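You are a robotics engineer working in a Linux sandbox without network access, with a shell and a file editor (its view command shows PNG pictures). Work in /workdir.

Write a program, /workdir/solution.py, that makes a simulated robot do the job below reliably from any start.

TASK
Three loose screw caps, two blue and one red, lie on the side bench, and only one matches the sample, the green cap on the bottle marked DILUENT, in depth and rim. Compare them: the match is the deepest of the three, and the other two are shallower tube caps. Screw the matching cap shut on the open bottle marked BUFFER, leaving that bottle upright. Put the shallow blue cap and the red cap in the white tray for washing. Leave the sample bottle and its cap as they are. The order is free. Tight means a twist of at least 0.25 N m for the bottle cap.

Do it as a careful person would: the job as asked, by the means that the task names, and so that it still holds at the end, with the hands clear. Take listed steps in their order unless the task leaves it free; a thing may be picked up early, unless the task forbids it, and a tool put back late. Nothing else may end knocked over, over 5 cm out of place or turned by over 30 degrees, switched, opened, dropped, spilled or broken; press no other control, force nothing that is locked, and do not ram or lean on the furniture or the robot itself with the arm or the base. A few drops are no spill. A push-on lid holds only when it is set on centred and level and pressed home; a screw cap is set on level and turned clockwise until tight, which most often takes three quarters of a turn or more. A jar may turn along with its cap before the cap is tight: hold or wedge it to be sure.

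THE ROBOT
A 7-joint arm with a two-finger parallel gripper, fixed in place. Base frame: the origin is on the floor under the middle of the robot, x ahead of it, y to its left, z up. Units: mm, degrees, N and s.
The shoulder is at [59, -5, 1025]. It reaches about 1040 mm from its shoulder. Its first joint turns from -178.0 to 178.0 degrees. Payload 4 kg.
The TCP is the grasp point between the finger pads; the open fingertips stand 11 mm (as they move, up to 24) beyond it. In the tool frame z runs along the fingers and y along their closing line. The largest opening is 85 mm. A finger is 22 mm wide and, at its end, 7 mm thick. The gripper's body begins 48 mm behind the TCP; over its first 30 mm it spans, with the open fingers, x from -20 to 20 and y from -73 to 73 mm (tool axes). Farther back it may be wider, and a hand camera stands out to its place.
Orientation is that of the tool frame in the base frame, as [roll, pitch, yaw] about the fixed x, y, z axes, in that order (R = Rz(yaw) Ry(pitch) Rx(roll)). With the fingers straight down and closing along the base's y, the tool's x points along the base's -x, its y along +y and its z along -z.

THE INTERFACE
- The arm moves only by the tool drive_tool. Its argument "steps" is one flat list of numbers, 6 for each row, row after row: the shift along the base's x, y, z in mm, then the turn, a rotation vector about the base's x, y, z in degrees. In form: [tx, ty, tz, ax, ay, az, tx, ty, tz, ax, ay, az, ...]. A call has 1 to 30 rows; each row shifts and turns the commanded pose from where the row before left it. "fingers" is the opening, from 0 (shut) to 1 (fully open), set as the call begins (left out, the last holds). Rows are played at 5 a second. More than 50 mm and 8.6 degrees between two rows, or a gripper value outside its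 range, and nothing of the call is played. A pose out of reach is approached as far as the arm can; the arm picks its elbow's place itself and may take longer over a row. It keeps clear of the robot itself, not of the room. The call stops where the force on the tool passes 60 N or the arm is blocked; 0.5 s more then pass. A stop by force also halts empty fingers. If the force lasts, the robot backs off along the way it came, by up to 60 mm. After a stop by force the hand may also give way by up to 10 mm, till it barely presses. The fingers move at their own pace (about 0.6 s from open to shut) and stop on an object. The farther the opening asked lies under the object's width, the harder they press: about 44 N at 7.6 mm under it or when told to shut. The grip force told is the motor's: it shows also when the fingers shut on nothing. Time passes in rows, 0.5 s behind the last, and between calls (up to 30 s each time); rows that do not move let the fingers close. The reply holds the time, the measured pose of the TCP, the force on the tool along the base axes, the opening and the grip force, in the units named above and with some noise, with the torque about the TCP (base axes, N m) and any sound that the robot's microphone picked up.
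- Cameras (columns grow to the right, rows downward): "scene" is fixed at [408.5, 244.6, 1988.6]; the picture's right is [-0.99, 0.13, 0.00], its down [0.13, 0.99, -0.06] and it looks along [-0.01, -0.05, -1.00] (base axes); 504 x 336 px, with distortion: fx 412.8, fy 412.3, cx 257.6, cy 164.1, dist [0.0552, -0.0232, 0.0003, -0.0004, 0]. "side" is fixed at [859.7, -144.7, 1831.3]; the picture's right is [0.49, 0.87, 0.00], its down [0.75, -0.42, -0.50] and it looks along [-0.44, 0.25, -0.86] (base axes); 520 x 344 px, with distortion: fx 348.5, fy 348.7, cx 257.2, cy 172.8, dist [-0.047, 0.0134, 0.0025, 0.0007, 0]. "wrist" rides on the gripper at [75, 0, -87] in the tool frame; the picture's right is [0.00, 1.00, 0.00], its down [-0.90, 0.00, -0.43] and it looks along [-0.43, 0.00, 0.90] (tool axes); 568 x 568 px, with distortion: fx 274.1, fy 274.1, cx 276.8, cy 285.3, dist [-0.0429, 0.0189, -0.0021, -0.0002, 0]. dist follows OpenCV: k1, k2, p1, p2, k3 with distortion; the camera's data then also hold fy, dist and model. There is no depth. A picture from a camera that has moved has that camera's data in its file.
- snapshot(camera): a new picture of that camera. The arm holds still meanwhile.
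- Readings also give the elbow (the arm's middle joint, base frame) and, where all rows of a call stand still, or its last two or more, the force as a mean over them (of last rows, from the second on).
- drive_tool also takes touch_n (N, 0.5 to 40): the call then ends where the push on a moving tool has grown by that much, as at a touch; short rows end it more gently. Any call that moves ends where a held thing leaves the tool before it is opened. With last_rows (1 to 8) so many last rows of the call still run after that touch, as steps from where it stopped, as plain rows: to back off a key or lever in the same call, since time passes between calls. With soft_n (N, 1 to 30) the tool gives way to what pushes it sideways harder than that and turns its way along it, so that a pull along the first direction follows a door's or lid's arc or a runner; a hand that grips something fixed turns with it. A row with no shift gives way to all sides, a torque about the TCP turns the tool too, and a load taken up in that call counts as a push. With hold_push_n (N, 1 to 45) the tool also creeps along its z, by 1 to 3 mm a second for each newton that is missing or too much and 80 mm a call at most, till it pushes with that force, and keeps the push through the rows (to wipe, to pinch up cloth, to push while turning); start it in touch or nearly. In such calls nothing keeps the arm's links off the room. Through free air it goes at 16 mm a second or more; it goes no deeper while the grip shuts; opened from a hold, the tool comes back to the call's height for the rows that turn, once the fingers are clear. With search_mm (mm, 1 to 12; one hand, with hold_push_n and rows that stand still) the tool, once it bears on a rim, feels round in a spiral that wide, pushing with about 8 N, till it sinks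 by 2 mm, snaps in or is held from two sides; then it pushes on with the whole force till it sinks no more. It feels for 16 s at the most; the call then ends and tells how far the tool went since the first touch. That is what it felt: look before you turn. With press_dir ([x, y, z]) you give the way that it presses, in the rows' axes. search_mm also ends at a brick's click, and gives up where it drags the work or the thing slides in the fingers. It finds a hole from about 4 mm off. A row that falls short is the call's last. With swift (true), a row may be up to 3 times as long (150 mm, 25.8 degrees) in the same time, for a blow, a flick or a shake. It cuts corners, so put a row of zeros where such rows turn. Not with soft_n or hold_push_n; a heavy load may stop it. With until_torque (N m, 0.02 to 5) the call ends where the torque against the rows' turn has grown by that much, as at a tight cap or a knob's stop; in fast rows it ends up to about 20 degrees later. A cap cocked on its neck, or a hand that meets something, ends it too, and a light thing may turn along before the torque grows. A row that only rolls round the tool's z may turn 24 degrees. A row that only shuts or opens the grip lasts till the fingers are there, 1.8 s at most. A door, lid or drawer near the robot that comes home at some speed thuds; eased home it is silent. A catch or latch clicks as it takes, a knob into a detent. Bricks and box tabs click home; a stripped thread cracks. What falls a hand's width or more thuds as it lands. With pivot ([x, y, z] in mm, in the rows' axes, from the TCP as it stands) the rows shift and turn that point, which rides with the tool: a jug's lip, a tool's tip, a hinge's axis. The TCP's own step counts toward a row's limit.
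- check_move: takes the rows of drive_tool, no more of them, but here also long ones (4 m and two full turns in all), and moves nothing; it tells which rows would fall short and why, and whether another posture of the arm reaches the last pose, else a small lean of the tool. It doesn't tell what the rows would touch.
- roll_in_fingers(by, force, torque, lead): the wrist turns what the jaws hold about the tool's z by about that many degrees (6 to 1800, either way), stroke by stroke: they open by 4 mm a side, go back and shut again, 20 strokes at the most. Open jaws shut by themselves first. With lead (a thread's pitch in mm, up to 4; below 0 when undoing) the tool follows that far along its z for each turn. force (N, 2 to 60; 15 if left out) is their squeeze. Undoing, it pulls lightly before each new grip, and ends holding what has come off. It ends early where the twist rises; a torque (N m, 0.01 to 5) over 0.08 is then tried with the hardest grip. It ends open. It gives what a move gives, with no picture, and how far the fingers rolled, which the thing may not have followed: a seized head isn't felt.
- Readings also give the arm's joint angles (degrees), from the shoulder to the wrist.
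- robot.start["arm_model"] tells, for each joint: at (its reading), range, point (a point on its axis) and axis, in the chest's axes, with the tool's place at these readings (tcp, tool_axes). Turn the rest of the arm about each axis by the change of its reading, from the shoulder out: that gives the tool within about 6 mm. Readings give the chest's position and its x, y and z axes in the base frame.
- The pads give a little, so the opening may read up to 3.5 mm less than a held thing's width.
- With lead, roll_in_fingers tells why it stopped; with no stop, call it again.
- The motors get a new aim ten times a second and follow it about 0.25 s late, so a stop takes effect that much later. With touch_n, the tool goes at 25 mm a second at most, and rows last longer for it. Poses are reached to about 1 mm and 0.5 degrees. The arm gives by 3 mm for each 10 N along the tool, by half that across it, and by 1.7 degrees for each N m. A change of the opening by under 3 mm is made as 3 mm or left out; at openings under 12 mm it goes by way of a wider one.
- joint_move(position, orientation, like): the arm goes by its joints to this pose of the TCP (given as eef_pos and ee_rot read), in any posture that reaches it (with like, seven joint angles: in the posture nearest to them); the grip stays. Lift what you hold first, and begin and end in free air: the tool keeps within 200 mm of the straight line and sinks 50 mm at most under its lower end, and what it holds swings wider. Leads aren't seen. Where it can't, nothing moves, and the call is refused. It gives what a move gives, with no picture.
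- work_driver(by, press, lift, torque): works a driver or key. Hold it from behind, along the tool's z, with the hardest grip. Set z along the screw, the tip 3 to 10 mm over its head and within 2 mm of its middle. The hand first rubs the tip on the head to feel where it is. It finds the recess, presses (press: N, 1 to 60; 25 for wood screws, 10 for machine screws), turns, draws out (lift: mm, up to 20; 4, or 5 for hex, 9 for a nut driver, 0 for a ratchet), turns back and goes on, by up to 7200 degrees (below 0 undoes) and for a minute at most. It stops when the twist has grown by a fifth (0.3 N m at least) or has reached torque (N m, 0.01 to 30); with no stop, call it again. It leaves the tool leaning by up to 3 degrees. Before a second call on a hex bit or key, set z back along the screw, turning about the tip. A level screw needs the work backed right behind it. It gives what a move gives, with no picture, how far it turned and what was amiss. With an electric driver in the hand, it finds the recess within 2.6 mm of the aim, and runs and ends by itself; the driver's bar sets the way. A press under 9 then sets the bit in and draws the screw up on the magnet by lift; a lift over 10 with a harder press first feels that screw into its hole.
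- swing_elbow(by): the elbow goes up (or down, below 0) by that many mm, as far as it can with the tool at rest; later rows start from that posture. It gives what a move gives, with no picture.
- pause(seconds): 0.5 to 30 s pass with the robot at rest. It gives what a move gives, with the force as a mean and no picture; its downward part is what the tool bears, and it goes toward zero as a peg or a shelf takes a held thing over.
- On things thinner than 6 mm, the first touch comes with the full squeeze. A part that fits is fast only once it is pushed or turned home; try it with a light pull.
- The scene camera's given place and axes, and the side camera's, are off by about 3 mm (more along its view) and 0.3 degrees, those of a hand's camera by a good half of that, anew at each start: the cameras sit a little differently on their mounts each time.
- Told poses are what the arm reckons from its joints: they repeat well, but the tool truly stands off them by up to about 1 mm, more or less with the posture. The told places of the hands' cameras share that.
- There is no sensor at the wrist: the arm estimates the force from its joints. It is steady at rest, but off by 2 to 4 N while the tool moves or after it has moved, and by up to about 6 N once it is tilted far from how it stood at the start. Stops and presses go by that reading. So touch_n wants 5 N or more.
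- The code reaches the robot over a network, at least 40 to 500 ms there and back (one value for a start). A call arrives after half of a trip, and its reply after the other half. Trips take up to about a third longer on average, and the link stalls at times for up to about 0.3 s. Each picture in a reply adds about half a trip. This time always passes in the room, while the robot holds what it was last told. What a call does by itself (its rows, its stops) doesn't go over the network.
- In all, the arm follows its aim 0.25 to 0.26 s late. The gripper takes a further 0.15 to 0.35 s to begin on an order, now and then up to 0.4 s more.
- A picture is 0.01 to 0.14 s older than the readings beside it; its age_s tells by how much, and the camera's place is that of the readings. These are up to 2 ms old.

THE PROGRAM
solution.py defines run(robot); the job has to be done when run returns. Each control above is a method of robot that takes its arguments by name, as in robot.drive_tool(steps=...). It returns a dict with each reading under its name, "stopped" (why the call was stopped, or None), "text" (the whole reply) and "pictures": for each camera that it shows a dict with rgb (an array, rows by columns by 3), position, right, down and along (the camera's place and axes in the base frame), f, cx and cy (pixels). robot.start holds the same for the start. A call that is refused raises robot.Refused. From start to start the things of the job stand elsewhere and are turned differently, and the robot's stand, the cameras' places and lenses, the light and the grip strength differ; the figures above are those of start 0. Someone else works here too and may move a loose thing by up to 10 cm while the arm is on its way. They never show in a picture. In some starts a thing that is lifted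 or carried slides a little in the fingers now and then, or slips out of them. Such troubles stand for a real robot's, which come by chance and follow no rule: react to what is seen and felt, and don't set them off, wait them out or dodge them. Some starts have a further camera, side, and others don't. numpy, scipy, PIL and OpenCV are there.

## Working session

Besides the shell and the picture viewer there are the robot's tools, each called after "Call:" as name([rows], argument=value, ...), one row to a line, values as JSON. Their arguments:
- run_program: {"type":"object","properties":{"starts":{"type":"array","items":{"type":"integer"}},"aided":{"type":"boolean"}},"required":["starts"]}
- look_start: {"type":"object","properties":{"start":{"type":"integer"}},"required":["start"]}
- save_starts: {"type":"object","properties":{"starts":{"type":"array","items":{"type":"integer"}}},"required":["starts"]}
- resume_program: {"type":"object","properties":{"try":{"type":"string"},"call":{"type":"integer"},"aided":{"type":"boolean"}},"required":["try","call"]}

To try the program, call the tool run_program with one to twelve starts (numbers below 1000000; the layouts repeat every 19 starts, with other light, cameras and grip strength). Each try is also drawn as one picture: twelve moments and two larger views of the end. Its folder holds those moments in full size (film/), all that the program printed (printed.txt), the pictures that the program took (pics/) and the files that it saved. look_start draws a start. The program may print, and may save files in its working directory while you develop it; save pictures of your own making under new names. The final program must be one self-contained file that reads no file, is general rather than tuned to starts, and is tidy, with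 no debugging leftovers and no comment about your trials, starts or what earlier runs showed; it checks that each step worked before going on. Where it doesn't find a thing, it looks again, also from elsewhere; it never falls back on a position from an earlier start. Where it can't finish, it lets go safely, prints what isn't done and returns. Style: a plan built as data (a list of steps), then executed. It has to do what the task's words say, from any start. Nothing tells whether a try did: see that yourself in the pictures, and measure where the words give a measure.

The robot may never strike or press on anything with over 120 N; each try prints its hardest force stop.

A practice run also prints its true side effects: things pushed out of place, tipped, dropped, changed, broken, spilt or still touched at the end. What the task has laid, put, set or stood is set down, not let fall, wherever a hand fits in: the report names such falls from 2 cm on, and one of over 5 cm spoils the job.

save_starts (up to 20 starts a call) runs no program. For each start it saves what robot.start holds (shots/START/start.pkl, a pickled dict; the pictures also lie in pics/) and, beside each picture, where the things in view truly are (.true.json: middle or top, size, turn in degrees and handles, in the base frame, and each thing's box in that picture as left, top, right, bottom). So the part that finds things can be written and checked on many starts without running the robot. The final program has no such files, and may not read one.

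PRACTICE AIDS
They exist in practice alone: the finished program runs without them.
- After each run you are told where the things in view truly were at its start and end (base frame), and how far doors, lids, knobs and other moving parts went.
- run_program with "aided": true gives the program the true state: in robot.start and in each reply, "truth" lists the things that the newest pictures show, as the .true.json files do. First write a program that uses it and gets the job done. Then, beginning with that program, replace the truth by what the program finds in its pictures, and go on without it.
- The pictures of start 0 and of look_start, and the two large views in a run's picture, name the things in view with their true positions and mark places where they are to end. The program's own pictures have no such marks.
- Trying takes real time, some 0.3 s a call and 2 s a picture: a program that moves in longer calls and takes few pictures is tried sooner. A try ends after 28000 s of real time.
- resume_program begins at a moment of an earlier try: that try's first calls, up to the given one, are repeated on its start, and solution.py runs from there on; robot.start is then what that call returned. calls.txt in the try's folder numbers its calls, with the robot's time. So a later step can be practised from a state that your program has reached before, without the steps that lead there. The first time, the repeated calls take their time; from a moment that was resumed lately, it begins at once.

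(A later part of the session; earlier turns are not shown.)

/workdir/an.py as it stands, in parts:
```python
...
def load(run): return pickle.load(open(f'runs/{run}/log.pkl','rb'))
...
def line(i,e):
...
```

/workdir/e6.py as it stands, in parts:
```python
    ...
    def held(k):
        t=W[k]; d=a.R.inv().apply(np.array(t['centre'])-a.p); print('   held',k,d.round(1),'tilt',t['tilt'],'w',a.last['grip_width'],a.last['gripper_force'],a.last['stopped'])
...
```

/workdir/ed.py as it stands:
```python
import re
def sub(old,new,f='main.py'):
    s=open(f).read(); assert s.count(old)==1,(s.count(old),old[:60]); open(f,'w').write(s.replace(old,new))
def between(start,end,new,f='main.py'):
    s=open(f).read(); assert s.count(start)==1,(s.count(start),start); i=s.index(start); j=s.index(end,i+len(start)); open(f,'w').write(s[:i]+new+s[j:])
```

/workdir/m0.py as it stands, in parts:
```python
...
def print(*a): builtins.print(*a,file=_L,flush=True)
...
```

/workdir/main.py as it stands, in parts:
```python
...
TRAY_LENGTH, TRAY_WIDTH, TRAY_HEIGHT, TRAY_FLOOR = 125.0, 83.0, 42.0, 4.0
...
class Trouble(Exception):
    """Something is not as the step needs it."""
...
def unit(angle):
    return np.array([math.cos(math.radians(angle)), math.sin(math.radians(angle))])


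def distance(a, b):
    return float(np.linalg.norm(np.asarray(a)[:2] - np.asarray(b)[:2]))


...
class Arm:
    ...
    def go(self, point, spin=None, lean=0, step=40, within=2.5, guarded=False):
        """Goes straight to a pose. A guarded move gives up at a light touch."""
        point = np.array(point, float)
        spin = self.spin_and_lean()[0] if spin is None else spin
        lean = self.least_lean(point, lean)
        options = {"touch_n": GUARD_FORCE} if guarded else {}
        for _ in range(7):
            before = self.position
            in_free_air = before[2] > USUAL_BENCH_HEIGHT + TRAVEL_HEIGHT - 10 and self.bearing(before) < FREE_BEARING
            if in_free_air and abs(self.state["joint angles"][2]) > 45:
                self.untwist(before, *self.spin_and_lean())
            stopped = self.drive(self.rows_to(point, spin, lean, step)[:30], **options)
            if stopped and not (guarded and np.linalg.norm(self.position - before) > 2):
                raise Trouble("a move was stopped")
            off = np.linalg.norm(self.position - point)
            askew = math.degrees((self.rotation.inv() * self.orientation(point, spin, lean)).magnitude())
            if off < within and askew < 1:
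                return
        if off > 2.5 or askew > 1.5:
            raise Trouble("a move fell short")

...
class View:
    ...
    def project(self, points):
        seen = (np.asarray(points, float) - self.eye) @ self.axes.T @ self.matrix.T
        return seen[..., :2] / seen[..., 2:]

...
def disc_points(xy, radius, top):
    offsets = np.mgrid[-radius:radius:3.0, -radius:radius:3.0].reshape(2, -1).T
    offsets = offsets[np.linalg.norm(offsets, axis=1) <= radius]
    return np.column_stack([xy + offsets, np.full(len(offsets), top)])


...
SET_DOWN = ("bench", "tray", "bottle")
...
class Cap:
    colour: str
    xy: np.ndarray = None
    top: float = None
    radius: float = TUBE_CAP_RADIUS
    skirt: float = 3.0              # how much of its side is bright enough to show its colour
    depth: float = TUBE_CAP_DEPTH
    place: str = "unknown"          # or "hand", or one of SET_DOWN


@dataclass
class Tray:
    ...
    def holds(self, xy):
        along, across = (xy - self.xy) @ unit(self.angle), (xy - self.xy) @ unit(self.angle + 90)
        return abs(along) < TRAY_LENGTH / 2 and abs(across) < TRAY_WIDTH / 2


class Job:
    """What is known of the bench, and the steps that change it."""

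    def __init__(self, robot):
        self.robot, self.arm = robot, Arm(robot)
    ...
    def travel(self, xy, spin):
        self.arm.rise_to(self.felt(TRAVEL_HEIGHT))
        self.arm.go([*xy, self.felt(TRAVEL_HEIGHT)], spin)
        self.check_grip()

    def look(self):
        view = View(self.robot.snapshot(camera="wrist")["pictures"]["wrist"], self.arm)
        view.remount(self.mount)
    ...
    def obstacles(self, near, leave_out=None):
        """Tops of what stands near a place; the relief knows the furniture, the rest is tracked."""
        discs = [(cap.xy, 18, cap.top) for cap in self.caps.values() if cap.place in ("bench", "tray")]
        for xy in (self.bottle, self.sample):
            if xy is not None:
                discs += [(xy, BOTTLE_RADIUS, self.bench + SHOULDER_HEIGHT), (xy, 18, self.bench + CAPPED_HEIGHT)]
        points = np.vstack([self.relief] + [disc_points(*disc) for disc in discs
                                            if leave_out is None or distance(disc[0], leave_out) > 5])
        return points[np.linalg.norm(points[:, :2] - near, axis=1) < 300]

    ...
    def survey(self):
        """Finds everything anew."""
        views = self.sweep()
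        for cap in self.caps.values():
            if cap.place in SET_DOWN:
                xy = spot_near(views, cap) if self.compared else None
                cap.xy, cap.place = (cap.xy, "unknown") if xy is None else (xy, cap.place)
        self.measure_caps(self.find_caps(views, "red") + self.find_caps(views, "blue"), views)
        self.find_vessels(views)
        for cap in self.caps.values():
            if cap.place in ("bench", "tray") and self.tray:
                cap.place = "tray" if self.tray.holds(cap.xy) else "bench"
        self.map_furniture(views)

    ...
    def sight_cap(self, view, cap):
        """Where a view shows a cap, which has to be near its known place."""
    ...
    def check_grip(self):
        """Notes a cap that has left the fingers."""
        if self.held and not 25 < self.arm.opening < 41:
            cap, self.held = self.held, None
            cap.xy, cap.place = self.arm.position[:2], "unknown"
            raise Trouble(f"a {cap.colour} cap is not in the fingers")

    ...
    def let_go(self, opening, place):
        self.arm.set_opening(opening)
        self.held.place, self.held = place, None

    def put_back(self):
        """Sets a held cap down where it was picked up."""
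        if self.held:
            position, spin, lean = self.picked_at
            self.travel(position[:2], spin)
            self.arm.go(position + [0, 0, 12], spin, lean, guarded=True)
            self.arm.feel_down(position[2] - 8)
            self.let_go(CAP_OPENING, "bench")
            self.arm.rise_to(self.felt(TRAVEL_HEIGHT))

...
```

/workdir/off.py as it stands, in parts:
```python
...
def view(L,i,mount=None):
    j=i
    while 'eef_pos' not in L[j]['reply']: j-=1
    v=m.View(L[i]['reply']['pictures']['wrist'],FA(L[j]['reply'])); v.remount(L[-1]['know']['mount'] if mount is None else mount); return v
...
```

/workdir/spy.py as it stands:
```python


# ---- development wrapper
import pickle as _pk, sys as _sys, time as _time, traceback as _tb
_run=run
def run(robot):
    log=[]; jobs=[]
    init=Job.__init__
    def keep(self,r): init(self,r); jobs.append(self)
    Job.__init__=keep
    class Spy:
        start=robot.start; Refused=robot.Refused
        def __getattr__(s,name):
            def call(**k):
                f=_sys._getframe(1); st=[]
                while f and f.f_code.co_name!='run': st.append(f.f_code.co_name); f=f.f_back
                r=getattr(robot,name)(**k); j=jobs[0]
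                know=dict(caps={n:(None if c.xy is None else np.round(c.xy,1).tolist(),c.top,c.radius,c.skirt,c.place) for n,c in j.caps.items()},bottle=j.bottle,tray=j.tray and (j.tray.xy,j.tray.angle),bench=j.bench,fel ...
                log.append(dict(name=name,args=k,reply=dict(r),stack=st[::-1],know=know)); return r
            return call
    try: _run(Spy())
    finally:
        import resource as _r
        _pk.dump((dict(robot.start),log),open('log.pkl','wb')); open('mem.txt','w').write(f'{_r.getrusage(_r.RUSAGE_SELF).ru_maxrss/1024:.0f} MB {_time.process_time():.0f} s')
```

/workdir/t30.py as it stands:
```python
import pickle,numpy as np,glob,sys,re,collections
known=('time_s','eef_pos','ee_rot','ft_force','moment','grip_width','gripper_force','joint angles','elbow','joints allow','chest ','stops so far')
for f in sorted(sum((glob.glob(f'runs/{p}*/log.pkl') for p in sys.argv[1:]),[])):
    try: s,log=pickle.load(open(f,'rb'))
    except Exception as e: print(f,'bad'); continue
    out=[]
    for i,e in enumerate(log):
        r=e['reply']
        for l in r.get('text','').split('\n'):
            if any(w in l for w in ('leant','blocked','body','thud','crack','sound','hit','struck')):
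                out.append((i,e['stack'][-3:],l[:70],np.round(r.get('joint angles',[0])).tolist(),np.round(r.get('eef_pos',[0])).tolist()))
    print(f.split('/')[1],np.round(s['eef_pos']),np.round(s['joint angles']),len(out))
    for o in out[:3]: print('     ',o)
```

Call:
run_program(starts=[68], aided=true)

```text
start 68: the program ran to its end; ended at 436 s after 306 calls; force stops 0; side effects: buffer/cap was dropped, not set down; picture: runs/037_start68/film.png
truly, at the start (base frame, mm): buffer bottle middle [305.0, 296.0, 966.0], turned -56.0 degrees; tall tube cap middle [629.0, 78.0, 906.0], turned -135.0 degrees; reagent reservoir middle [421.0, 352.0, 921.0], turned -31.0 degrees; tall tube cap middle [629.0, 191.0, 906.0], turned -135.0 degrees; diluent bottle middle [876.0, 309.0, 966.0], turned 134.0 degrees; sponge middle [191.0, 545.0, 916.0]; tall tube middle [385.0, 591.0, 959.0], turned -135.0 degrees; bench cleaner bottle middle [269.0, 721.0, 1012.0], turned -65.0 degrees; tall tube middle [463.0, 513.0, 959.0], turned -135.0 degrees; tall tube stand middle [424.0, 552.0, 925.0], turned -135.0 degrees; bench cloth middle [43.0, 718.0, 901.0], its own corners [[38.0, 862.0, 901.0], [-98.0, 719.0, 901.0], [45.0, 581.0, 901.0], [181.0, 724.0, 901.0]], 100% lying open
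truly, at the end (base frame, mm): buffer bottle middle [305.0, 296.0, 966.0], turned -56.0 degrees; tall tube cap middle [629.0, 77.0, 906.0], turned -136.0 degrees; reagent reservoir middle [421.0, 352.0, 921.0], turned -31.0 degrees; tall tube cap middle [629.0, 191.0, 906.0], turned -135.0 degrees; diluent bottle middle [876.0, 309.0, 966.0], turned 134.0 degrees; bottle cap middle [572.0, 179.0, 917.0], turned 59.0 degrees; stirrer plate stir dial middle [649.0, 261.0, 950.0], turned to 0.0 degrees (shut 0.0, open 180.0); stirrer plate heat dial middle [586.0, 324.0, 950.0], turned to 270.0 degrees (shut 270.0, open 0.0); stirrer plate middle [717.0, 392.0, 950.0], turned -45.0 degrees; bottle cap middle [876.0, 309.0, 1028.0], turned 134.0 degrees; tall tube middle [463.0, 513.0, 959.0], turned -135.0 degrees; tall tube stand middle [424.0, 552.0, 925.0], turned -135.0 degrees; conical flask middle [573.0, 615.0, 972.0], turned -45.0 degrees; tall tube middle [385.0, 591.0, 959.0], turned -135.0 degrees
truly, parts that move: stirrer plate heat dial turns from 270 (shut) to 0 (open) degrees: 270 at the start, 270 to 270 on the way, 270 at the end; stirrer plate stir dial turns from 0 (shut) to 180 (open) degrees: 0 at the start, 0 to 0 on the way, 0 at the end; lab balance tare button slides from 0 (shut) to 2 (open) mm: -0 at the start, -0 to -0 on the way, -0 at the end
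185 40 from 0 to 0 [-24.  -4.] 908.0
185 12 from 0 to 0 [-14.  10.] 908.0
90 40 from 0 to 0 [-45. -97.] 908.0
90 12 from 0 to 0 [-25.  -1.] 908.0
55 40 from 0 to 0 [-67.   6.] 908.0
185 40 from 0 to 180 [-213.   40.] 908.0
185 12 from 180 to 180 [-21.   0.] 908.0
90 40 from 180 to 180 [-48.   4.] 908.0
90 12 from 180 to 180 [-17.  -6.] 908.0
55 40 from 180 to 180 [-57.   1.] 908.0
185 40 from 180 to 180 [-24.   0.] 908.0
185 12 from 180 to 180 [-21. -10.] 908.0
90 40 from 180 to 180 [-29. -16.] 908.0
90 12 from 180 to 180 [-16. -16.] 908.0
55 40 from 180 to 180 [-16. -30.] 908.0
185 40 from 180 to 180 [-76.  -2.] 908.0
185 12 from 180 to 180 [-50.   8.] 908.0
90 40 from 180 to 180 [-69.   2.] 908.0
90 12 from 180 to 180 [-31.   6.] 908.0
55 40 from 180 to 180 [-71.   1.] 908.0
185 40 from 180 to 180 [18.  4.] 908.0
185 12 from 180 to 180 [ 3. 59.] 908.0
90 40 from 180 to 180 [-39.  -2.] 908.0
90 12 from 180 to 90 [-29.   1.] 917.0
cannot pick [572.0, 179.0, 917.0] 90
```

```bash
cd /workdir && cat > p11.py <<'E'
from ed import *
sub('''                raise Trouble("a move was stopped")
''','''                raise Trouble(f"a move was {self.state['stopped']}")
''')
sub('''    place: str = "unknown"          # or "hand", or one of SET_DOWN
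''','''    place: str = "unknown"          # or "hand", or one of SET_DOWN
    fell: bool = False              # it has left the fingers and not been set down since
''')
sub('''        return abs(along) < TRAY_LENGTH / 2 and abs(across) < TRAY_WIDTH / 2
''','''        return abs(along) < TRAY_LENGTH / 2 and abs(across) < TRAY_WIDTH / 2

    def rim_points(self, top):
        corners = [self.xy + along * TRAY_LENGTH / 2 * unit(self.angle) + across * TRAY_WIDTH / 2 * unit(self.angle + 90)
                   for along, across in ((1, 1), (1, -1), (-1, -1), (-1, 1))]
        return np.vstack([np.linspace([*corners[side - 1], top], [*corners[side], top], 40) for side in range(4)])
'''.replace("corners = [self.xy + along * TRAY_LENGTH / 2 * unit(self.angle) + across * TRAY_WIDTH / 2 * unit(self.angle + 90)\n                   for along, across in ((1, 1), (1, -1), (-1, -1), (-1, 1))]",
"along, across = TRAY_LENGTH / 2 * unit(self.angle), TRAY_WIDTH / 2 * unit(self.angle + 90)\n        corners = self.xy + [along + across, along - across, -along - across, across - along]"))
sub('''        points = np.vstack([self.relief] + [disc_points(*disc) for disc in discs
                                            if leave_out is None or distance(disc[0], leave_out) > 5])
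''','''        tops = [disc_points(*disc) for disc in discs if leave_out is None or distance(disc[0], leave_out) > 5]
        if self.tray:
            tops.append(self.tray.rim_points(self.bench + TRAY_HEIGHT))
        points = np.vstack([self.relief, *tops])
''')
sub('''                cap.place = "tray" if self.tray.holds(cap.xy) else "bench"
''','''                cap.place = "tray" if self.tray.holds(cap.xy) and not cap.fell else "bench"
''')
sub('''            cap.xy, cap.place = self.arm.position[:2], "unknown"
''','''            cap.xy, cap.place, cap.fell = self.arm.position[:2], "unknown", True
''')
sub('''        self.held.place, self.held = place, None
''','''        self.held.place, self.held.fell, self.held = place, False, None
''')
sub('''        if self.held:
            position, spin, lean = self.picked_at
''','''        self.check_grip()
        if self.held:
            position, spin, lean = self.picked_at
''')
E
python3 p11.py && awk 'length>120{print FILENAME": "FNR": "length}' main.py; grep -n "rim_points" -A4 main.py | head -20; cat main.py spy.py > solution.py; python3 - <<'E'
from an import *
s,L=load('025_start32')
print([n for n,c in L[353]['know']['caps'].items() if c[-1]=='hand'])
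E
```

```text
580:    def rim_points(self, top):
581-        along, across = TRAY_LENGTH / 2 * unit(self.angle), TRAY_WIDTH / 2 * unit(self.angle + 90)
582-        corners = self.xy + [along + across, along - across, -along - across, across - along]
583-        return np.vstack([np.linspace([*corners[side - 1], top], [*corners[side], top], 40) for side in range(4)])
584-
--
636:            tops.append(self.tray.rim_points(self.bench + TRAY_HEIGHT))
637-        points = np.vstack([self.relief, *tops])
638-        return points[np.linalg.norm(points[:, :2] - near, axis=1) < 300]
639-
640-    def freest_spin(self, position, opening, sweep=0):
['shallow']
```

Call:
run_program(starts=[58,63,66,67,69,70,72,73])

```text
start 58: the program ran to its end; ended at 373 s after 222 calls; force stops 0; side effects: none; picture: runs/038_start58/film.png
truly, at the start (base frame, mm): buffer bottle middle [385.0, 332.0, 966.0], turned 111.0 degrees; tall tube cap middle [559.0, 148.0, 906.0], turned -135.0 degrees; reagent reservoir middle [275.0, 507.0, 921.0], turned 62.0 degrees; tall tube cap middle [559.0, 262.0, 906.0], turned -135.0 degrees; diluent bottle middle [665.0, 119.0, 966.0], turned 33.0 degrees; sponge middle [120.0, 615.0, 916.0]; tall tube middle [315.0, 661.0, 959.0], turned -135.0 degrees; tall tube middle [392.0, 583.0, 959.0], turned -135.0 degrees; tall tube stand middle [354.0, 622.0, 925.0], turned -135.0 degrees
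truly, at the end (base frame, mm): buffer bottle middle [385.0, 331.0, 966.0], turned 27.0 degrees; tall tube cap middle [265.0, 485.0, 910.0], turned -99.0 degrees; reagent reservoir middle [275.0, 507.0, 921.0], turned 62.0 degrees; tall tube cap middle [286.0, 528.0, 910.0], turned -150.0 degrees; diluent bottle middle [665.0, 119.0, 966.0], turned 33.0 degrees; bottle cap middle [665.0, 119.0, 1028.0], turned 33.0 degrees; lab balance tare button middle [927.0, 22.0, 961.0], slid to -0.0 (shut 0.0, open 2.0)
truly, parts that move: stirrer plate heat dial turns from 270 (shut) to 0 (open) degrees: 270 at the start, 270 to 270 on the way, 270 at the end; stirrer plate stir dial turns from 0 (shut) to 180 (open) degrees: 0 at the start, 0 to 0 on the way, 0 at the end; lab balance tare button slides from 0 (shut) to 2 (open) mm: -0 at the start, -0 to -0 on the way, -0 at the end; bench cleaner bottle trigger turns from 0 (shut) to 20 (open) degrees: -0 at the start, -0 to -0 on the way, -0 at the end
The cap took a twist of about 0.43 N m.
Done.

start 63: the program ran to its end; ended at 508 s after 261 calls; force stops 0; side effects: none; picture: runs/038_start63/film.png
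truly, at the start (base frame, mm): buffer bottle middle [591.0, 508.0, 966.0], turned -147.0 degrees; tall tube cap middle [665.0, 113.0, 906.0], turned -135.0 degrees; reagent reservoir middle [347.0, 527.0, 921.0], turned -150.0 degrees; tall tube cap middle [665.0, 226.0, 906.0], turned -135.0 degrees; diluent bottle middle [963.0, 246.0, 966.0], turned 16.0 degrees; sponge middle [226.0, 580.0, 916.0]; bottle cap middle [551.0, 255.0, 908.0], turned -135.0 degrees; tall tube middle [498.0, 548.0, 959.0], turned -135.0 degrees
truly, at the end (base frame, mm): buffer bottle middle [592.0, 508.0, 966.0], turned 124.0 degrees; tall tube cap middle [370.0, 538.0, 910.0], turned -124.0 degrees; reagent reservoir middle [347.0, 527.0, 921.0], turned -150.0 degrees; tall tube cap middle [327.0, 513.0, 910.0], turned -153.0 degrees; diluent bottle middle [963.0, 246.0, 966.0], turned 16.0 degrees
truly, parts that move: stirrer plate heat dial turns from 270 (shut) to 0 (open) degrees: 270 at the start, 270 to 270 on the way, 270 at the end; stirrer plate stir dial turns from 0 (shut) to 180 (open) degrees: 0 at the start, 0 to 0 on the way, 0 at the end; bench cleaner bottle trigger turns from 0 (shut) to 20 (open) degrees: -0 at the start, -0 to -0 on the way, -0 at the end; lab balance tare button slides from 0 (shut) to 2 (open) mm: -0 at the start, -0 to -0 on the way, -0 at the end
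The cap took a twist of about 0.40 N m.
Done.

start 66: the program ran to its end; ended at 381 s after 231 calls; force stops 0; side effects: none; picture: runs/038_start66/film.png
truly, at the start (base frame, mm): buffer bottle middle [442.0, 292.0, 966.0], turned 4.0 degrees; tall tube cap middle [559.0, -64.0, 906.0], turned -135.0 degrees; reagent reservoir middle [283.0, 249.0, 921.0], turned 32.0 degrees; tall tube cap middle [559.0, 50.0, 906.0], turned -135.0 degrees; diluent bottle middle [707.0, 31.0, 966.0], turned -125.0 degrees; tall tube middle [392.0, 371.0, 959.0], turned -135.0 degrees; stirrer plate heat dial middle [515.0, 183.0, 950.0], turned to 270.0 degrees (shut 270.0, open 0.0); tall tube middle [315.0, 449.0, 959.0], turned -135.0 degrees; tall tube stand middle [353.0, 410.0, 925.0], turned -135.0 degrees; bottle cap middle [445.0, 78.0, 908.0], turned -135.0 degrees; stirrer plate stir dial middle [579.0, 119.0, 950.0], turned to 0.0 degrees (shut 0.0, open 180.0); sponge middle [120.0, 403.0, 916.0]; conical flask middle [502.0, 474.0, 972.0], turned -45.0 degrees; bench cleaner bottle middle [198.0, 580.0, 1012.0], turned -65.0 degrees; stirrer plate middle [647.0, 251.0, 950.0], turned -45.0 degrees
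truly, at the end (base frame, mm): buffer bottle middle [443.0, 291.0, 966.0], turned -81.0 degrees; tall tube cap middle [304.0, 260.0, 910.0], turned -96.0 degrees; reagent reservoir middle [283.0, 248.0, 921.0], turned 32.0 degrees; tall tube cap middle [263.0, 235.0, 910.0], turned -149.0 degrees; diluent bottle middle [707.0, 31.0, 966.0], turned -125.0 degrees; bottle cap middle [707.0, 31.0, 1028.0], turned -125.0 degrees
truly, parts that move: stirrer plate heat dial turns from 270 (shut) to 0 (open) degrees: 270 at the start, 270 to 270 on the way, 270 at the end; stirrer plate stir dial turns from 0 (shut) to 180 (open) degrees: 0 at the start, 0 to 0 on the way, 0 at the end; bench cleaner bottle trigger turns from 0 (shut) to 20 (open) degrees: -0 at the start, -0 to -0 on the way, -0 at the end; lab balance tare button slides from 0 (shut) to 2 (open) mm: -0 at the start, -0 to -0 on the way, -0 at the end
The cap took a twist of about 0.38 N m.
Done.

start 67: the program ran to its end; ended at 479 s after 228 calls; force stops 0; side effects: none; picture: runs/038_start67/film.png
truly, at the start (base frame, mm): buffer bottle middle [353.0, 400.0, 966.0], turned 82.0 degrees; tall tube cap middle [453.0, 43.0, 906.0], turned -135.0 degrees; reagent reservoir middle [145.0, 340.0, 921.0], turned 54.0 degrees; tall tube cap middle [453.0, 156.0, 906.0], turned -135.0 degrees; diluent bottle middle [639.0, 38.0, 966.0], turned -68.0 degrees; bottle cap middle [639.0, 38.0, 1028.0], turned -68.0 degrees; bottle cap middle [339.0, 184.0, 908.0], turned -135.0 degrees; stirrer plate stir dial middle [473.0, 225.0, 950.0], turned to 0.0 degrees (shut 0.0, open 180.0); stirrer plate heat dial middle [409.0, 289.0, 950.0], turned to 270.0 degrees (shut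 270.0, open 0.0); stirrer plate middle [541.0, 357.0, 950.0], turned -45.0 degrees
truly, at the end (base frame, mm): buffer bottle middle [356.0, 396.0, 966.0], turned -2.0 degrees; tall tube cap middle [131.0, 321.0, 910.0], turned -78.0 degrees; reagent reservoir middle [145.0, 340.0, 921.0], turned 53.0 degrees; tall tube cap middle [160.0, 359.0, 910.0], turned -126.0 degrees; diluent bottle middle [639.0, 38.0, 966.0], turned -68.0 degrees; bottle cap middle [639.0, 38.0, 1028.0], turned -68.0 degrees; lab balance tare button middle [821.0, -84.0, 961.0], slid to -0.0 (shut 0.0, open 2.0); lab balance side door middle [935.0, -29.0, 1092.0], slid to 0.0 (shut 0.0, open 108.0); balance pan middle [864.0, 44.0, 993.0], turned -45.0 degrees; stirrer plate stir dial middle [473.0, 225.0, 950.0], turned to 0.0 degrees (shut 0.0, open 180.0); rack record card middle [778.0, -283.0, 900.0], turned -43.0 degrees
truly, parts that move: stirrer plate stir dial turns from 0 (shut) to 180 (open) degrees: 0 at the start, 0 to 0 on the way, 0 at the end; stirrer plate heat dial turns from 270 (shut) to 0 (open) degrees: 270 at the start, 270 to 270 on the way, 270 at the end; lab balance tare button slides from 0 (shut) to 2 (open) mm: -0 at the start, -0 to -0 on the way, -0 at the end; lab balance side door slides from 0 (shut) to 108 (open) mm: 0 at the start, 0 to 0 on the way, 0 at the end; bench cleaner bottle trigger turns from 0 (shut) to 20 (open) degrees: -0 at the start, -0 to -0 on the way, -0 at the end
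The cap took a twist of about 0.32 N m.
Done.

start 69: the program ran to its end; ended at 382 s after 222 calls; force stops 0; side effects: none; picture: runs/038_start69/film.png
truly, at the start (base frame, mm): buffer bottle middle [350.0, 275.0, 966.0], turned 174.0 degrees; tall tube cap middle [559.0, 78.0, 906.0], turned -135.0 degrees; reagent reservoir middle [231.0, 408.0, 921.0], turned -89.0 degrees; tall tube cap middle [559.0, 191.0, 906.0], turned -135.0 degrees; diluent bottle middle [807.0, 344.0, 966.0], turned -143.0 degrees; bottle cap middle [445.0, 219.0, 908.0], turned -135.0 degrees; stirrer plate stir dial middle [579.0, 261.0, 950.0], turned to 0.0 degrees (shut 0.0, open 180.0); stirrer plate heat dial middle [515.0, 324.0, 950.0], turned to 270.0 degrees (shut 270.0, open 0.0)
truly, at the end (base frame, mm): buffer bottle middle [349.0, 274.0, 966.0], turned 90.0 degrees; tall tube cap middle [231.0, 432.0, 910.0], turned -54.0 degrees; reagent reservoir middle [231.0, 408.0, 921.0], turned -89.0 degrees; tall tube cap middle [231.0, 385.0, 910.0], turned 44.0 degrees; diluent bottle middle [807.0, 344.0, 966.0], turned -143.0 degrees; lab balance tare button middle [927.0, -48.0, 961.0], slid to -0.0 (shut 0.0, open 2.0)
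truly, parts that move: stirrer plate stir dial turns from 0 (shut) to 180 (open) degrees: 0 at the start, 0 to 0 on the way, 0 at the end; stirrer plate heat dial turns from 270 (shut) to 0 (open) degrees: 270 at the start, 270 to 270 on the way, 270 at the end; lab balance tare button slides from 0 (shut) to 2 (open) mm: -0 at the start, -0 to -0 on the way, -0 at the end; bench cleaner bottle trigger turns from 0 (shut) to 20 (open) degrees: -0 at the start, -0 to -0 on the way, -0 at the end
The cap took a twist of about 0.30 N m.
Done.

start 70: the program ran to its end; ended at 412 s after 227 calls; force stops 0; side effects: none; picture: runs/038_start70/film.png
truly, at the start (base frame, mm): buffer bottle middle [476.0, 393.0, 966.0], turned -22.0 degrees; tall tube cap middle [594.0, 43.0, 906.0], turned -135.0 degrees; reagent reservoir middle [358.0, 323.0, 921.0], turned 133.0 degrees; tall tube cap middle [594.0, 156.0, 906.0], turned -135.0 degrees; diluent bottle middle [891.0, 200.0, 966.0], turned 73.0 degrees; bottle cap middle [481.0, 184.0, 908.0], turned -135.0 degrees; stirrer plate stir dial middle [614.0, 225.0, 950.0], turned to 0.0 degrees (shut 0.0, open 180.0)
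truly, at the end (base frame, mm): buffer bottle middle [478.0, 389.0, 966.0], turned -106.0 degrees; tall tube cap middle [376.0, 305.0, 910.0], turned -7.0 degrees; reagent reservoir middle [359.0, 323.0, 921.0], turned 133.0 degrees; tall tube cap middle [342.0, 341.0, 910.0], turned 91.0 degrees; diluent bottle middle [891.0, 200.0, 966.0], turned 73.0 degrees
truly, parts that move: stirrer plate stir dial turns from 0 (shut) to 180 (open) degrees: 0 at the start, 0 to 0 on the way, 0 at the end; stirrer plate heat dial turns from 270 (shut) to 0 (open) degrees: 270 at the start, 270 to 270 on the way, 270 at the end; bench cleaner bottle trigger turns from 0 (shut) to 20 (open) degrees: -0 at the start, -0 to -0 on the way, -0 at the end
The cap took a twist of about 0.34 N m.
Done.

start 72: the program ran to its end; ended at 449 s after 252 calls; force stops 0; side effects: none; picture: runs/038_start72/film.png
truly, at the start (base frame, mm): buffer bottle middle [529.0, 356.0, 966.0], turned 105.0 degrees; tall tube cap middle [594.0, -28.0, 906.0], turned -135.0 degrees; reagent reservoir middle [372.0, 294.0, 921.0], turned 120.0 degrees; tall tube cap middle [594.0, 85.0, 906.0], turned -135.0 degrees; diluent bottle middle [693.0, -97.0, 966.0], turned 31.0 degrees; tall tube middle [428.0, 407.0, 959.0], turned -135.0 degrees; stirrer plate heat dial middle [550.0, 218.0, 950.0], turned to 270.0 degrees (shut 270.0, open 0.0); tall tube stand middle [389.0, 446.0, 925.0], turned -135.0 degrees; tall tube middle [350.0, 484.0, 959.0], turned -135.0 degrees; bottle cap middle [481.0, 113.0, 908.0], turned -135.0 degrees; stirrer plate stir dial middle [614.0, 155.0, 950.0], turned to 0.0 degrees (shut 0.0, open 180.0); conical flask middle [537.0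, 509.0, 972.0], turned -45.0 degrees; sponge middle [155.0, 438.0, 916.0]; stirrer plate middle [682.0, 286.0, 950.0], turned -45.0 degrees; bench cleaner bottle middle [233.0, 615.0, 1012.0], turned -65.0 degrees; measuring cylinder middle [481.0, 651.0, 1025.0], turned -45.0 degrees
truly, at the end (base frame, mm): buffer bottle middle [527.0, 356.0, 966.0], turned 21.0 degrees; tall tube cap middle [383.0, 272.0, 910.0], turned -35.0 degrees; reagent reservoir middle [372.0, 294.0, 921.0], turned 120.0 degrees; tall tube cap middle [359.0, 314.0, 910.0], turned -57.0 degrees; diluent bottle middle [693.0, -97.0, 966.0], turned 31.0 degrees; bottle cap middle [693.0, -97.0, 1028.0], turned 31.0 degrees
truly, parts that move: stirrer plate heat dial turns from 270 (shut) to 0 (open) degrees: 270 at the start, 270 to 270 on the way, 270 at the end; stirrer plate stir dial turns from 0 (shut) to 180 (open) degrees: 0 at the start, 0 to 0 on the way, 0 at the end; bench cleaner bottle trigger turns from 0 (shut) to 20 (open) degrees: -0 at the start, -0 to -0 on the way, -0 at the end; lab balance tare button slides from 0 (shut) to 2 (open) mm: -0 at the start, -0 to -0 on the way, -0 at the end
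The cap took a twist of about 0.37 N m.
Done.

start 73: the program ran to its end; ended at 572 s after 331 calls; force stops 0; side effects: none; picture: runs/038_start73/film.png
truly, at the start (base frame, mm): buffer bottle middle [555.0, 455.0, 966.0], turned -64.0 degrees; tall tube cap middle [629.0, 78.0, 906.0], turned -135.0 degrees; reagent reservoir middle [370.0, 433.0, 921.0], turned 62.0 degrees; tall tube cap middle [629.0, 191.0, 906.0], turned -135.0 degrees; diluent bottle middle [845.0, 79.0, 966.0], turned 83.0 degrees; bottle cap middle [516.0, 219.0, 908.0], turned -135.0 degrees; stirrer plate heat dial middle [586.0, 324.0, 950.0], turned to 270.0 degrees (shut 270.0, open 0.0); stirrer plate stir dial middle [649.0, 261.0, 950.0], turned to 0.0 degrees (shut 0.0, open 180.0)
truly, at the end (base frame, mm): buffer bottle middle [553.0, 455.0, 966.0], turned -148.0 degrees; tall tube cap middle [360.0, 411.0, 910.0], turned -39.0 degrees; reagent reservoir middle [371.0, 433.0, 921.0], turned 62.0 degrees; tall tube cap middle [383.0, 457.0, 910.0], turned 164.0 degrees; diluent bottle middle [845.0, 79.0, 966.0], turned 83.0 degrees
truly, parts that move: stirrer plate heat dial turns from 270 (shut) to 0 (open) degrees: 270 at the start, 270 to 270 on the way, 270 at the end; stirrer plate stir dial turns from 0 (shut) to 180 (open) degrees: 0 at the start, 0 to 0 on the way, 0 at the end; bench cleaner bottle trigger turns from 0 (shut) to 20 (open) degrees: -0 at the start, -0 to -0 on the way, -0 at the end; lab balance tare button slides from 0 (shut) to 2 (open) mm: -0 at the start, -0 to -0 on the way, -0 at the end
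Trying to put the red cap in the tray: a move was stopped in row 17: the held thing left the tool; the commanded pose is now the measured one.
The cap took a twist of about 0.35 N m.
Done.
```

```bash
cd /workdir && python3 t30.py 038 | grep -v "] 0$" | cut -c1-200; python3 - <<'E'
from an import *
import cv2
s,L=load('038_start73')
i=next(i for i,e in enumerate(L) if 'left the tool' in (e['reply'].get('stopped') or ''))
for j in range(i-3,i+2): print(line(j,L[j]),L[j]['reply'].get('time_s'))
j=next(j for j in range(i,len(L)) if 'pick_up' in L[j]['stack'] and L[j]['name']=='snapshot')
print(L[j]['know']['caps'])
cv2.imwrite('v/drops.png',cv2.cvtColor(np.asarray(L[j]['reply']['pictures']['wrist']['rgb']),cv2.COLOR_RGB2BGR))
E
```

```text
038_start73 [ 365.   91. 1171.] [120. -21.  75.  84.  21. 101. 138.] 1
      (67, ['travel', 'go', 'drive'], 'heard: thud', [50.0, 25.0, 13.0, 67.0, -5.0, 88.0, -20.0], [423.0, 332.0, 1085.0])
64 put_in_tray>pick_up>go [627.6, 190.5, 925.8] [179.9, 0.2, -91.3] F[0.5, 2.2, -0.1] Mz0.01 w52.4  123.9
65 put_in_tray>pick_up>set_opening [627.7, 189.8, 925.8] [179.9, 0.2, -91.4] F[1.1, 2.4, 0.0] Mz0.02 w36.0  125.6
66 put_in_tray>pick_up>rise_to>go [627.4, 190.4, 1085.0] [-180.0, -0.2, -91.3] F[1.5, 1.9, -0.2] Mz-0.01 w36.0  127.0
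67 put_in_tray>look_from_side>travel>go [423.4, 332.5, 1084.6] [179.9, 0.1, 17.9] F[1.3, -0.4, 1.5] Mz0.08 w0.0 STOP 130.9
68 recover>set_opening [423.3, 332.5, 1084.6] [179.9, 0.1, 17.8] F[1.3, -0.3, 1.2] Mz0.1 w43.2  132.2
{'red': ([423.3, 349.9], np.float64(914.1828318428358), np.float64(18.12803523631805), np.float64(8.010568290908356), 'bench'), 'shallow': ([625.5, 82.0], np.float64(911.891179999972), np.float64(18.229031217356), np.float64(3.2647498827736743), 'bench'), 'matching': ([515.0, 221.2], np.float64(915.8529767112824), np.float64(17.380689991014975), np.float64(2.6944168700099946), 'bench')}
```

View /workdir/v/drops.png

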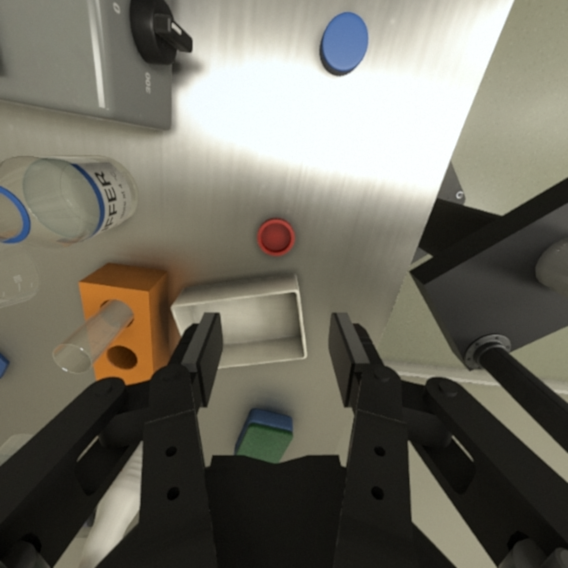

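```bash
cd /workdir && cat off.py | head -40; ls runs/037_start68/pics | head -6; cat runs/037_start68/pics/$(ls runs/037_start68/pics | grep wrist.json | sed -n 2p) | head -c 700
```

```text
import main as m, numpy as np, pickle, itertools, cv2
from an import *
from scipy.spatial.transform import Rotation as Rot
class FA:
    def __init__(s,r): s.position=np.array(r['eef_pos']); s.rotation=Rot.from_euler('xyz',r['ee_rot'],degrees=True); s.opening=r['grip_width']
def view(L,i,mount=None):
    j=i
    while 'eef_pos' not in L[j]['reply']: j-=1
    v=m.View(L[i]['reply']['pictures']['wrist'],FA(L[j]['reply'])); v.remount(L[-1]['know']['mount'] if mount is None else mount); return v
def surveys(L):
    I=[i for i,e in enumerate(L) if e['name']=='snapshot' and e['stack'][-2]=='sweep']
    return [I[k:k+20] for k in range(0,len(I),20)]
def middle(st):
    s=st['pictures']['scene']; e,a=np.array(s['position']),np.array(s['along']); return (e+a*(900-e[2])/a[2])[:2]
000_scene.json
000_scene.png
000_side.json
000_side.png
000_wrist.json
000_wrist.png
{"position": [499.8, 178.0, 1237.6], "right": [0.3769, -0.9262, -0.0006], "down": [-0.8343, -0.3397, 0.4341], "along": [-0.4023, -0.1631, -0.9008], "f": 274.1, "cx": 276.8, "cy": 285.3, "fy": 274.1, "dist": [-0.0429, 0.0189, -0.0021, -0.0002, 0], "model": "radial", "age_s": 0.049}
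```

```bash
cd /workdir && cat t22.py
```

```text
import sys,glob,importlib
import off
from off import *
m=importlib.import_module(sys.argv[1]); off.m=m
class R: pass
for run in sorted(sum((glob.glob(f'runs/{p}*') for p in sys.argv[2:]),[])):
    run=run[5:]; st,L=load(run); r=R(); r.start=st; job=m.Job(r)
    I=[]
    for i,e in enumerate(L):
        if 'put_in_tray' in e['stack']: break
        if e['name']=='snapshot': I.append(i)
    sw=[i for i in I if 'measure_caps' not in L[i]['stack']]; me=[view(L,i,np.zeros(6)) for i in I if i not in sw]
    V=[view(L,i,np.zeros(6)) for i in sw]
    job.sweep=lambda:V
    job.look_from_side=lambda xy,spin,aside: min((v for v in me if not hasattr(v,'used')),key=lambda v:m.distance(v.position,xy))
    f=job.look_from_side
    def g(*a):
        v=f(*a); v.used=1; return v
    job.look_from_side=g; job.map_furniture=lambda v:None
    job.survey(); job.compare_caps(); c=job.caps
    T={}
    for i in I:
        for t in things(L[i]['reply']): T[(t['name'],tuple(t['centre']))]=t
    err=lambda xy,n:min(m.distance(xy,k[1]) for k in T if k[0]==n) if xy is not None else -1
    print(run,f"lead {c['matching'].top-c['shallow'].top:.1f} red {c['red'].top-c['shallow'].top:.1f} bench {job.bench:.1f} r",[round(float(x.radius),1) for x in c.values()],'err',np.round([err(c['matching'].xy,'bottle cap'),err(job.bottle,'buffer bottle'),err(job.sample,'diluent bottle'),err(job.tray.xy,'reagent reservoir')],1))
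```

```bash
cd /workdir && cat > t35.py <<'E'
from off import *
import glob,sys
def rings(v,xy,top):
    pts=np.array([[[*xy+r*m.unit(a),top] for a in range(0,360,10)] for r in np.arange(0,17.1,1)])
    return np.median(cv2.remap(v.light,v.project(pts).astype(np.float32),None,cv2.INTER_LINEAR),axis=1)
np.set_printoptions(linewidth=200,precision=2,suppress=True)
S=[]
for f in sorted(sum((glob.glob(f'runs/{p}*/log.pkl') for p in sys.argv[1:]),[])):
    run=f.split('/')[1]
    try: s,L=load(run)
    except Exception: continue
    lost=[i for i,e in enumerate(L) if 'left the tool' in (e['reply'].get('stopped') or '')]
    for i,e in enumerate(L):
        if e['name']=='snapshot' and 'pick_up' in e['stack']:
            v=view(L,i,e['know']['mount'])
            n,c=min(e['know']['caps'].items(),key=lambda kv:m.distance(kv[1][0],v.position))
            cap=m.Cap('red' if n=='red' else 'blue',np.array(c[0]),c[1],c[2],c[3])
            try: xy=m.Job.sight_cap(None,v,cap)
            except m.Trouble: continue
            p=rings(v,xy,c[1]); p-=p[:4].mean()
            S.append((np.ptp(p[:15]),p[14:17].max()-p[8:15].min(),run,i,n,round(v.position[2]),bool(lost and i>lost[0]),p))
S.sort(key=lambda x:-x[0]); print(len(S))
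for x in S[:16]: print(f'{x[0]:.3f} {x[1]:.3f}',*x[2:])
E
python3 t35.py 025_start34 027 030 034 035 036 038
```

```text
205
0.517 0.668 025_start34 407 shallow 992 True [ 0.01  0.01 -0.01 -0.01 -0.02 -0.03 -0.05 -0.05 -0.07 -0.12 -0.16 -0.21 -0.26 -0.37 -0.51 -0.14  0.16  0.13]
0.363 0.598 038_start73 120 red 994 True [ 0.01  0.   -0.01 -0.01 -0.02 -0.02 -0.04 -0.06 -0.1  -0.14 -0.19 -0.26 -0.29 -0.35 -0.33  0.04  0.24  0.27]
0.361 0.439 036_start64 142 shallow 993 True [-0.01  0.01 -0.    0.01 -0.02 -0.02 -0.04 -0.06 -0.09 -0.14 -0.18 -0.21 -0.25 -0.35 -0.34 -0.01  0.08  0.09]
0.294 0.467 030_start38 142 shallow 992 True [ 0.   -0.    0.01 -0.   -0.   -0.02 -0.02 -0.04 -0.08 -0.1  -0.16 -0.21 -0.25 -0.29 -0.29  0.04  0.18  0.22]
0.290 0.398 025_start34 405 shallow 1084 True [-0.    0.01  0.   -0.01 -0.02 -0.02 -0.03 -0.05 -0.06 -0.09 -0.11 -0.15 -0.17 -0.2  -0.28 -0.1   0.11  0.15]
0.265 0.371 038_start73 118 red 1085 True [ 0.    0.    0.   -0.01 -0.02 -0.03 -0.03 -0.05 -0.07 -0.1  -0.14 -0.16 -0.21 -0.26 -0.22 -0.02  0.11  0.14]
0.231 0.278 036_start64 140 shallow 1085 True [ 0.02  0.01 -0.01 -0.02 -0.02 -0.04 -0.05 -0.06 -0.08 -0.1  -0.14 -0.16 -0.18 -0.21 -0.18 -0.03  0.06  0.05]
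0.130 0.084 036_start62 109 matching 991 False [-0.   -0.01  0.01  0.01  0.01  0.02  0.03  0.03  0.04  0.05  0.06  0.08  0.09  0.09  0.12  0.13  0.12  0.07]
0.124 0.232 030_start38 140 shallow 1085 True [ 0.    0.   -0.   -0.   -0.   -0.01 -0.02 -0.04 -0.05 -0.08 -0.09 -0.1  -0.11 -0.12 -0.09  0.03  0.11  0.19]
0.093 0.080 025_start34 430 matching 992 True [-0.   -0.   -0.    0.    0.01  0.02  0.01  0.02  0.03  0.04  0.05  0.05  0.07  0.08  0.09  0.11  0.1   0.  ]
0.080 0.101 038_start73 143 shallow 992 True [-0.   -0.   -0.    0.    0.01  0.01  0.02  0.03  0.03  0.04  0.05  0.06  0.06  0.07  0.08  0.1   0.13  0.11]
0.077 0.080 036_start59 83 shallow 991 False [ 0.01  0.    0.   -0.02 -0.02 -0.03 -0.03 -0.01 -0.01 -0.01  0.01  0.02  0.03  0.02  0.04  0.05  0.07  0.05]
0.069 0.000 027_start45 84 shallow 992 False [ 0.01  0.   -0.   -0.01 -0.01 -0.01 -0.01 -0.02 -0.03 -0.02 -0.04 -0.04 -0.05 -0.05 -0.06 -0.07 -0.08 -0.13]
0.069 0.000 038_start69 110 matching 991 False [ 0.02 -0.01 -0.01  0.   -0.   -0.01 -0.01 -0.01 -0.01 -0.02 -0.01 -0.02 -0.03 -0.04 -0.05 -0.06 -0.09 -0.24]
0.067 0.070 027_start40 83 shallow 992 False [-0.   -0.   -0.    0.    0.01  0.01  0.01  0.03  0.03  0.03  0.04  0.05  0.06  0.06  0.07  0.08  0.1   0.08]
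0.065 0.007 036_start60 82 shallow 991 False [ 0.01 -0.   -0.   -0.   -0.01 -0.02 -0.02 -0.02 -0.03 -0.02 -0.03 -0.03 -0.05 -0.05 -0.05 -0.05 -0.06 -0.11]
```

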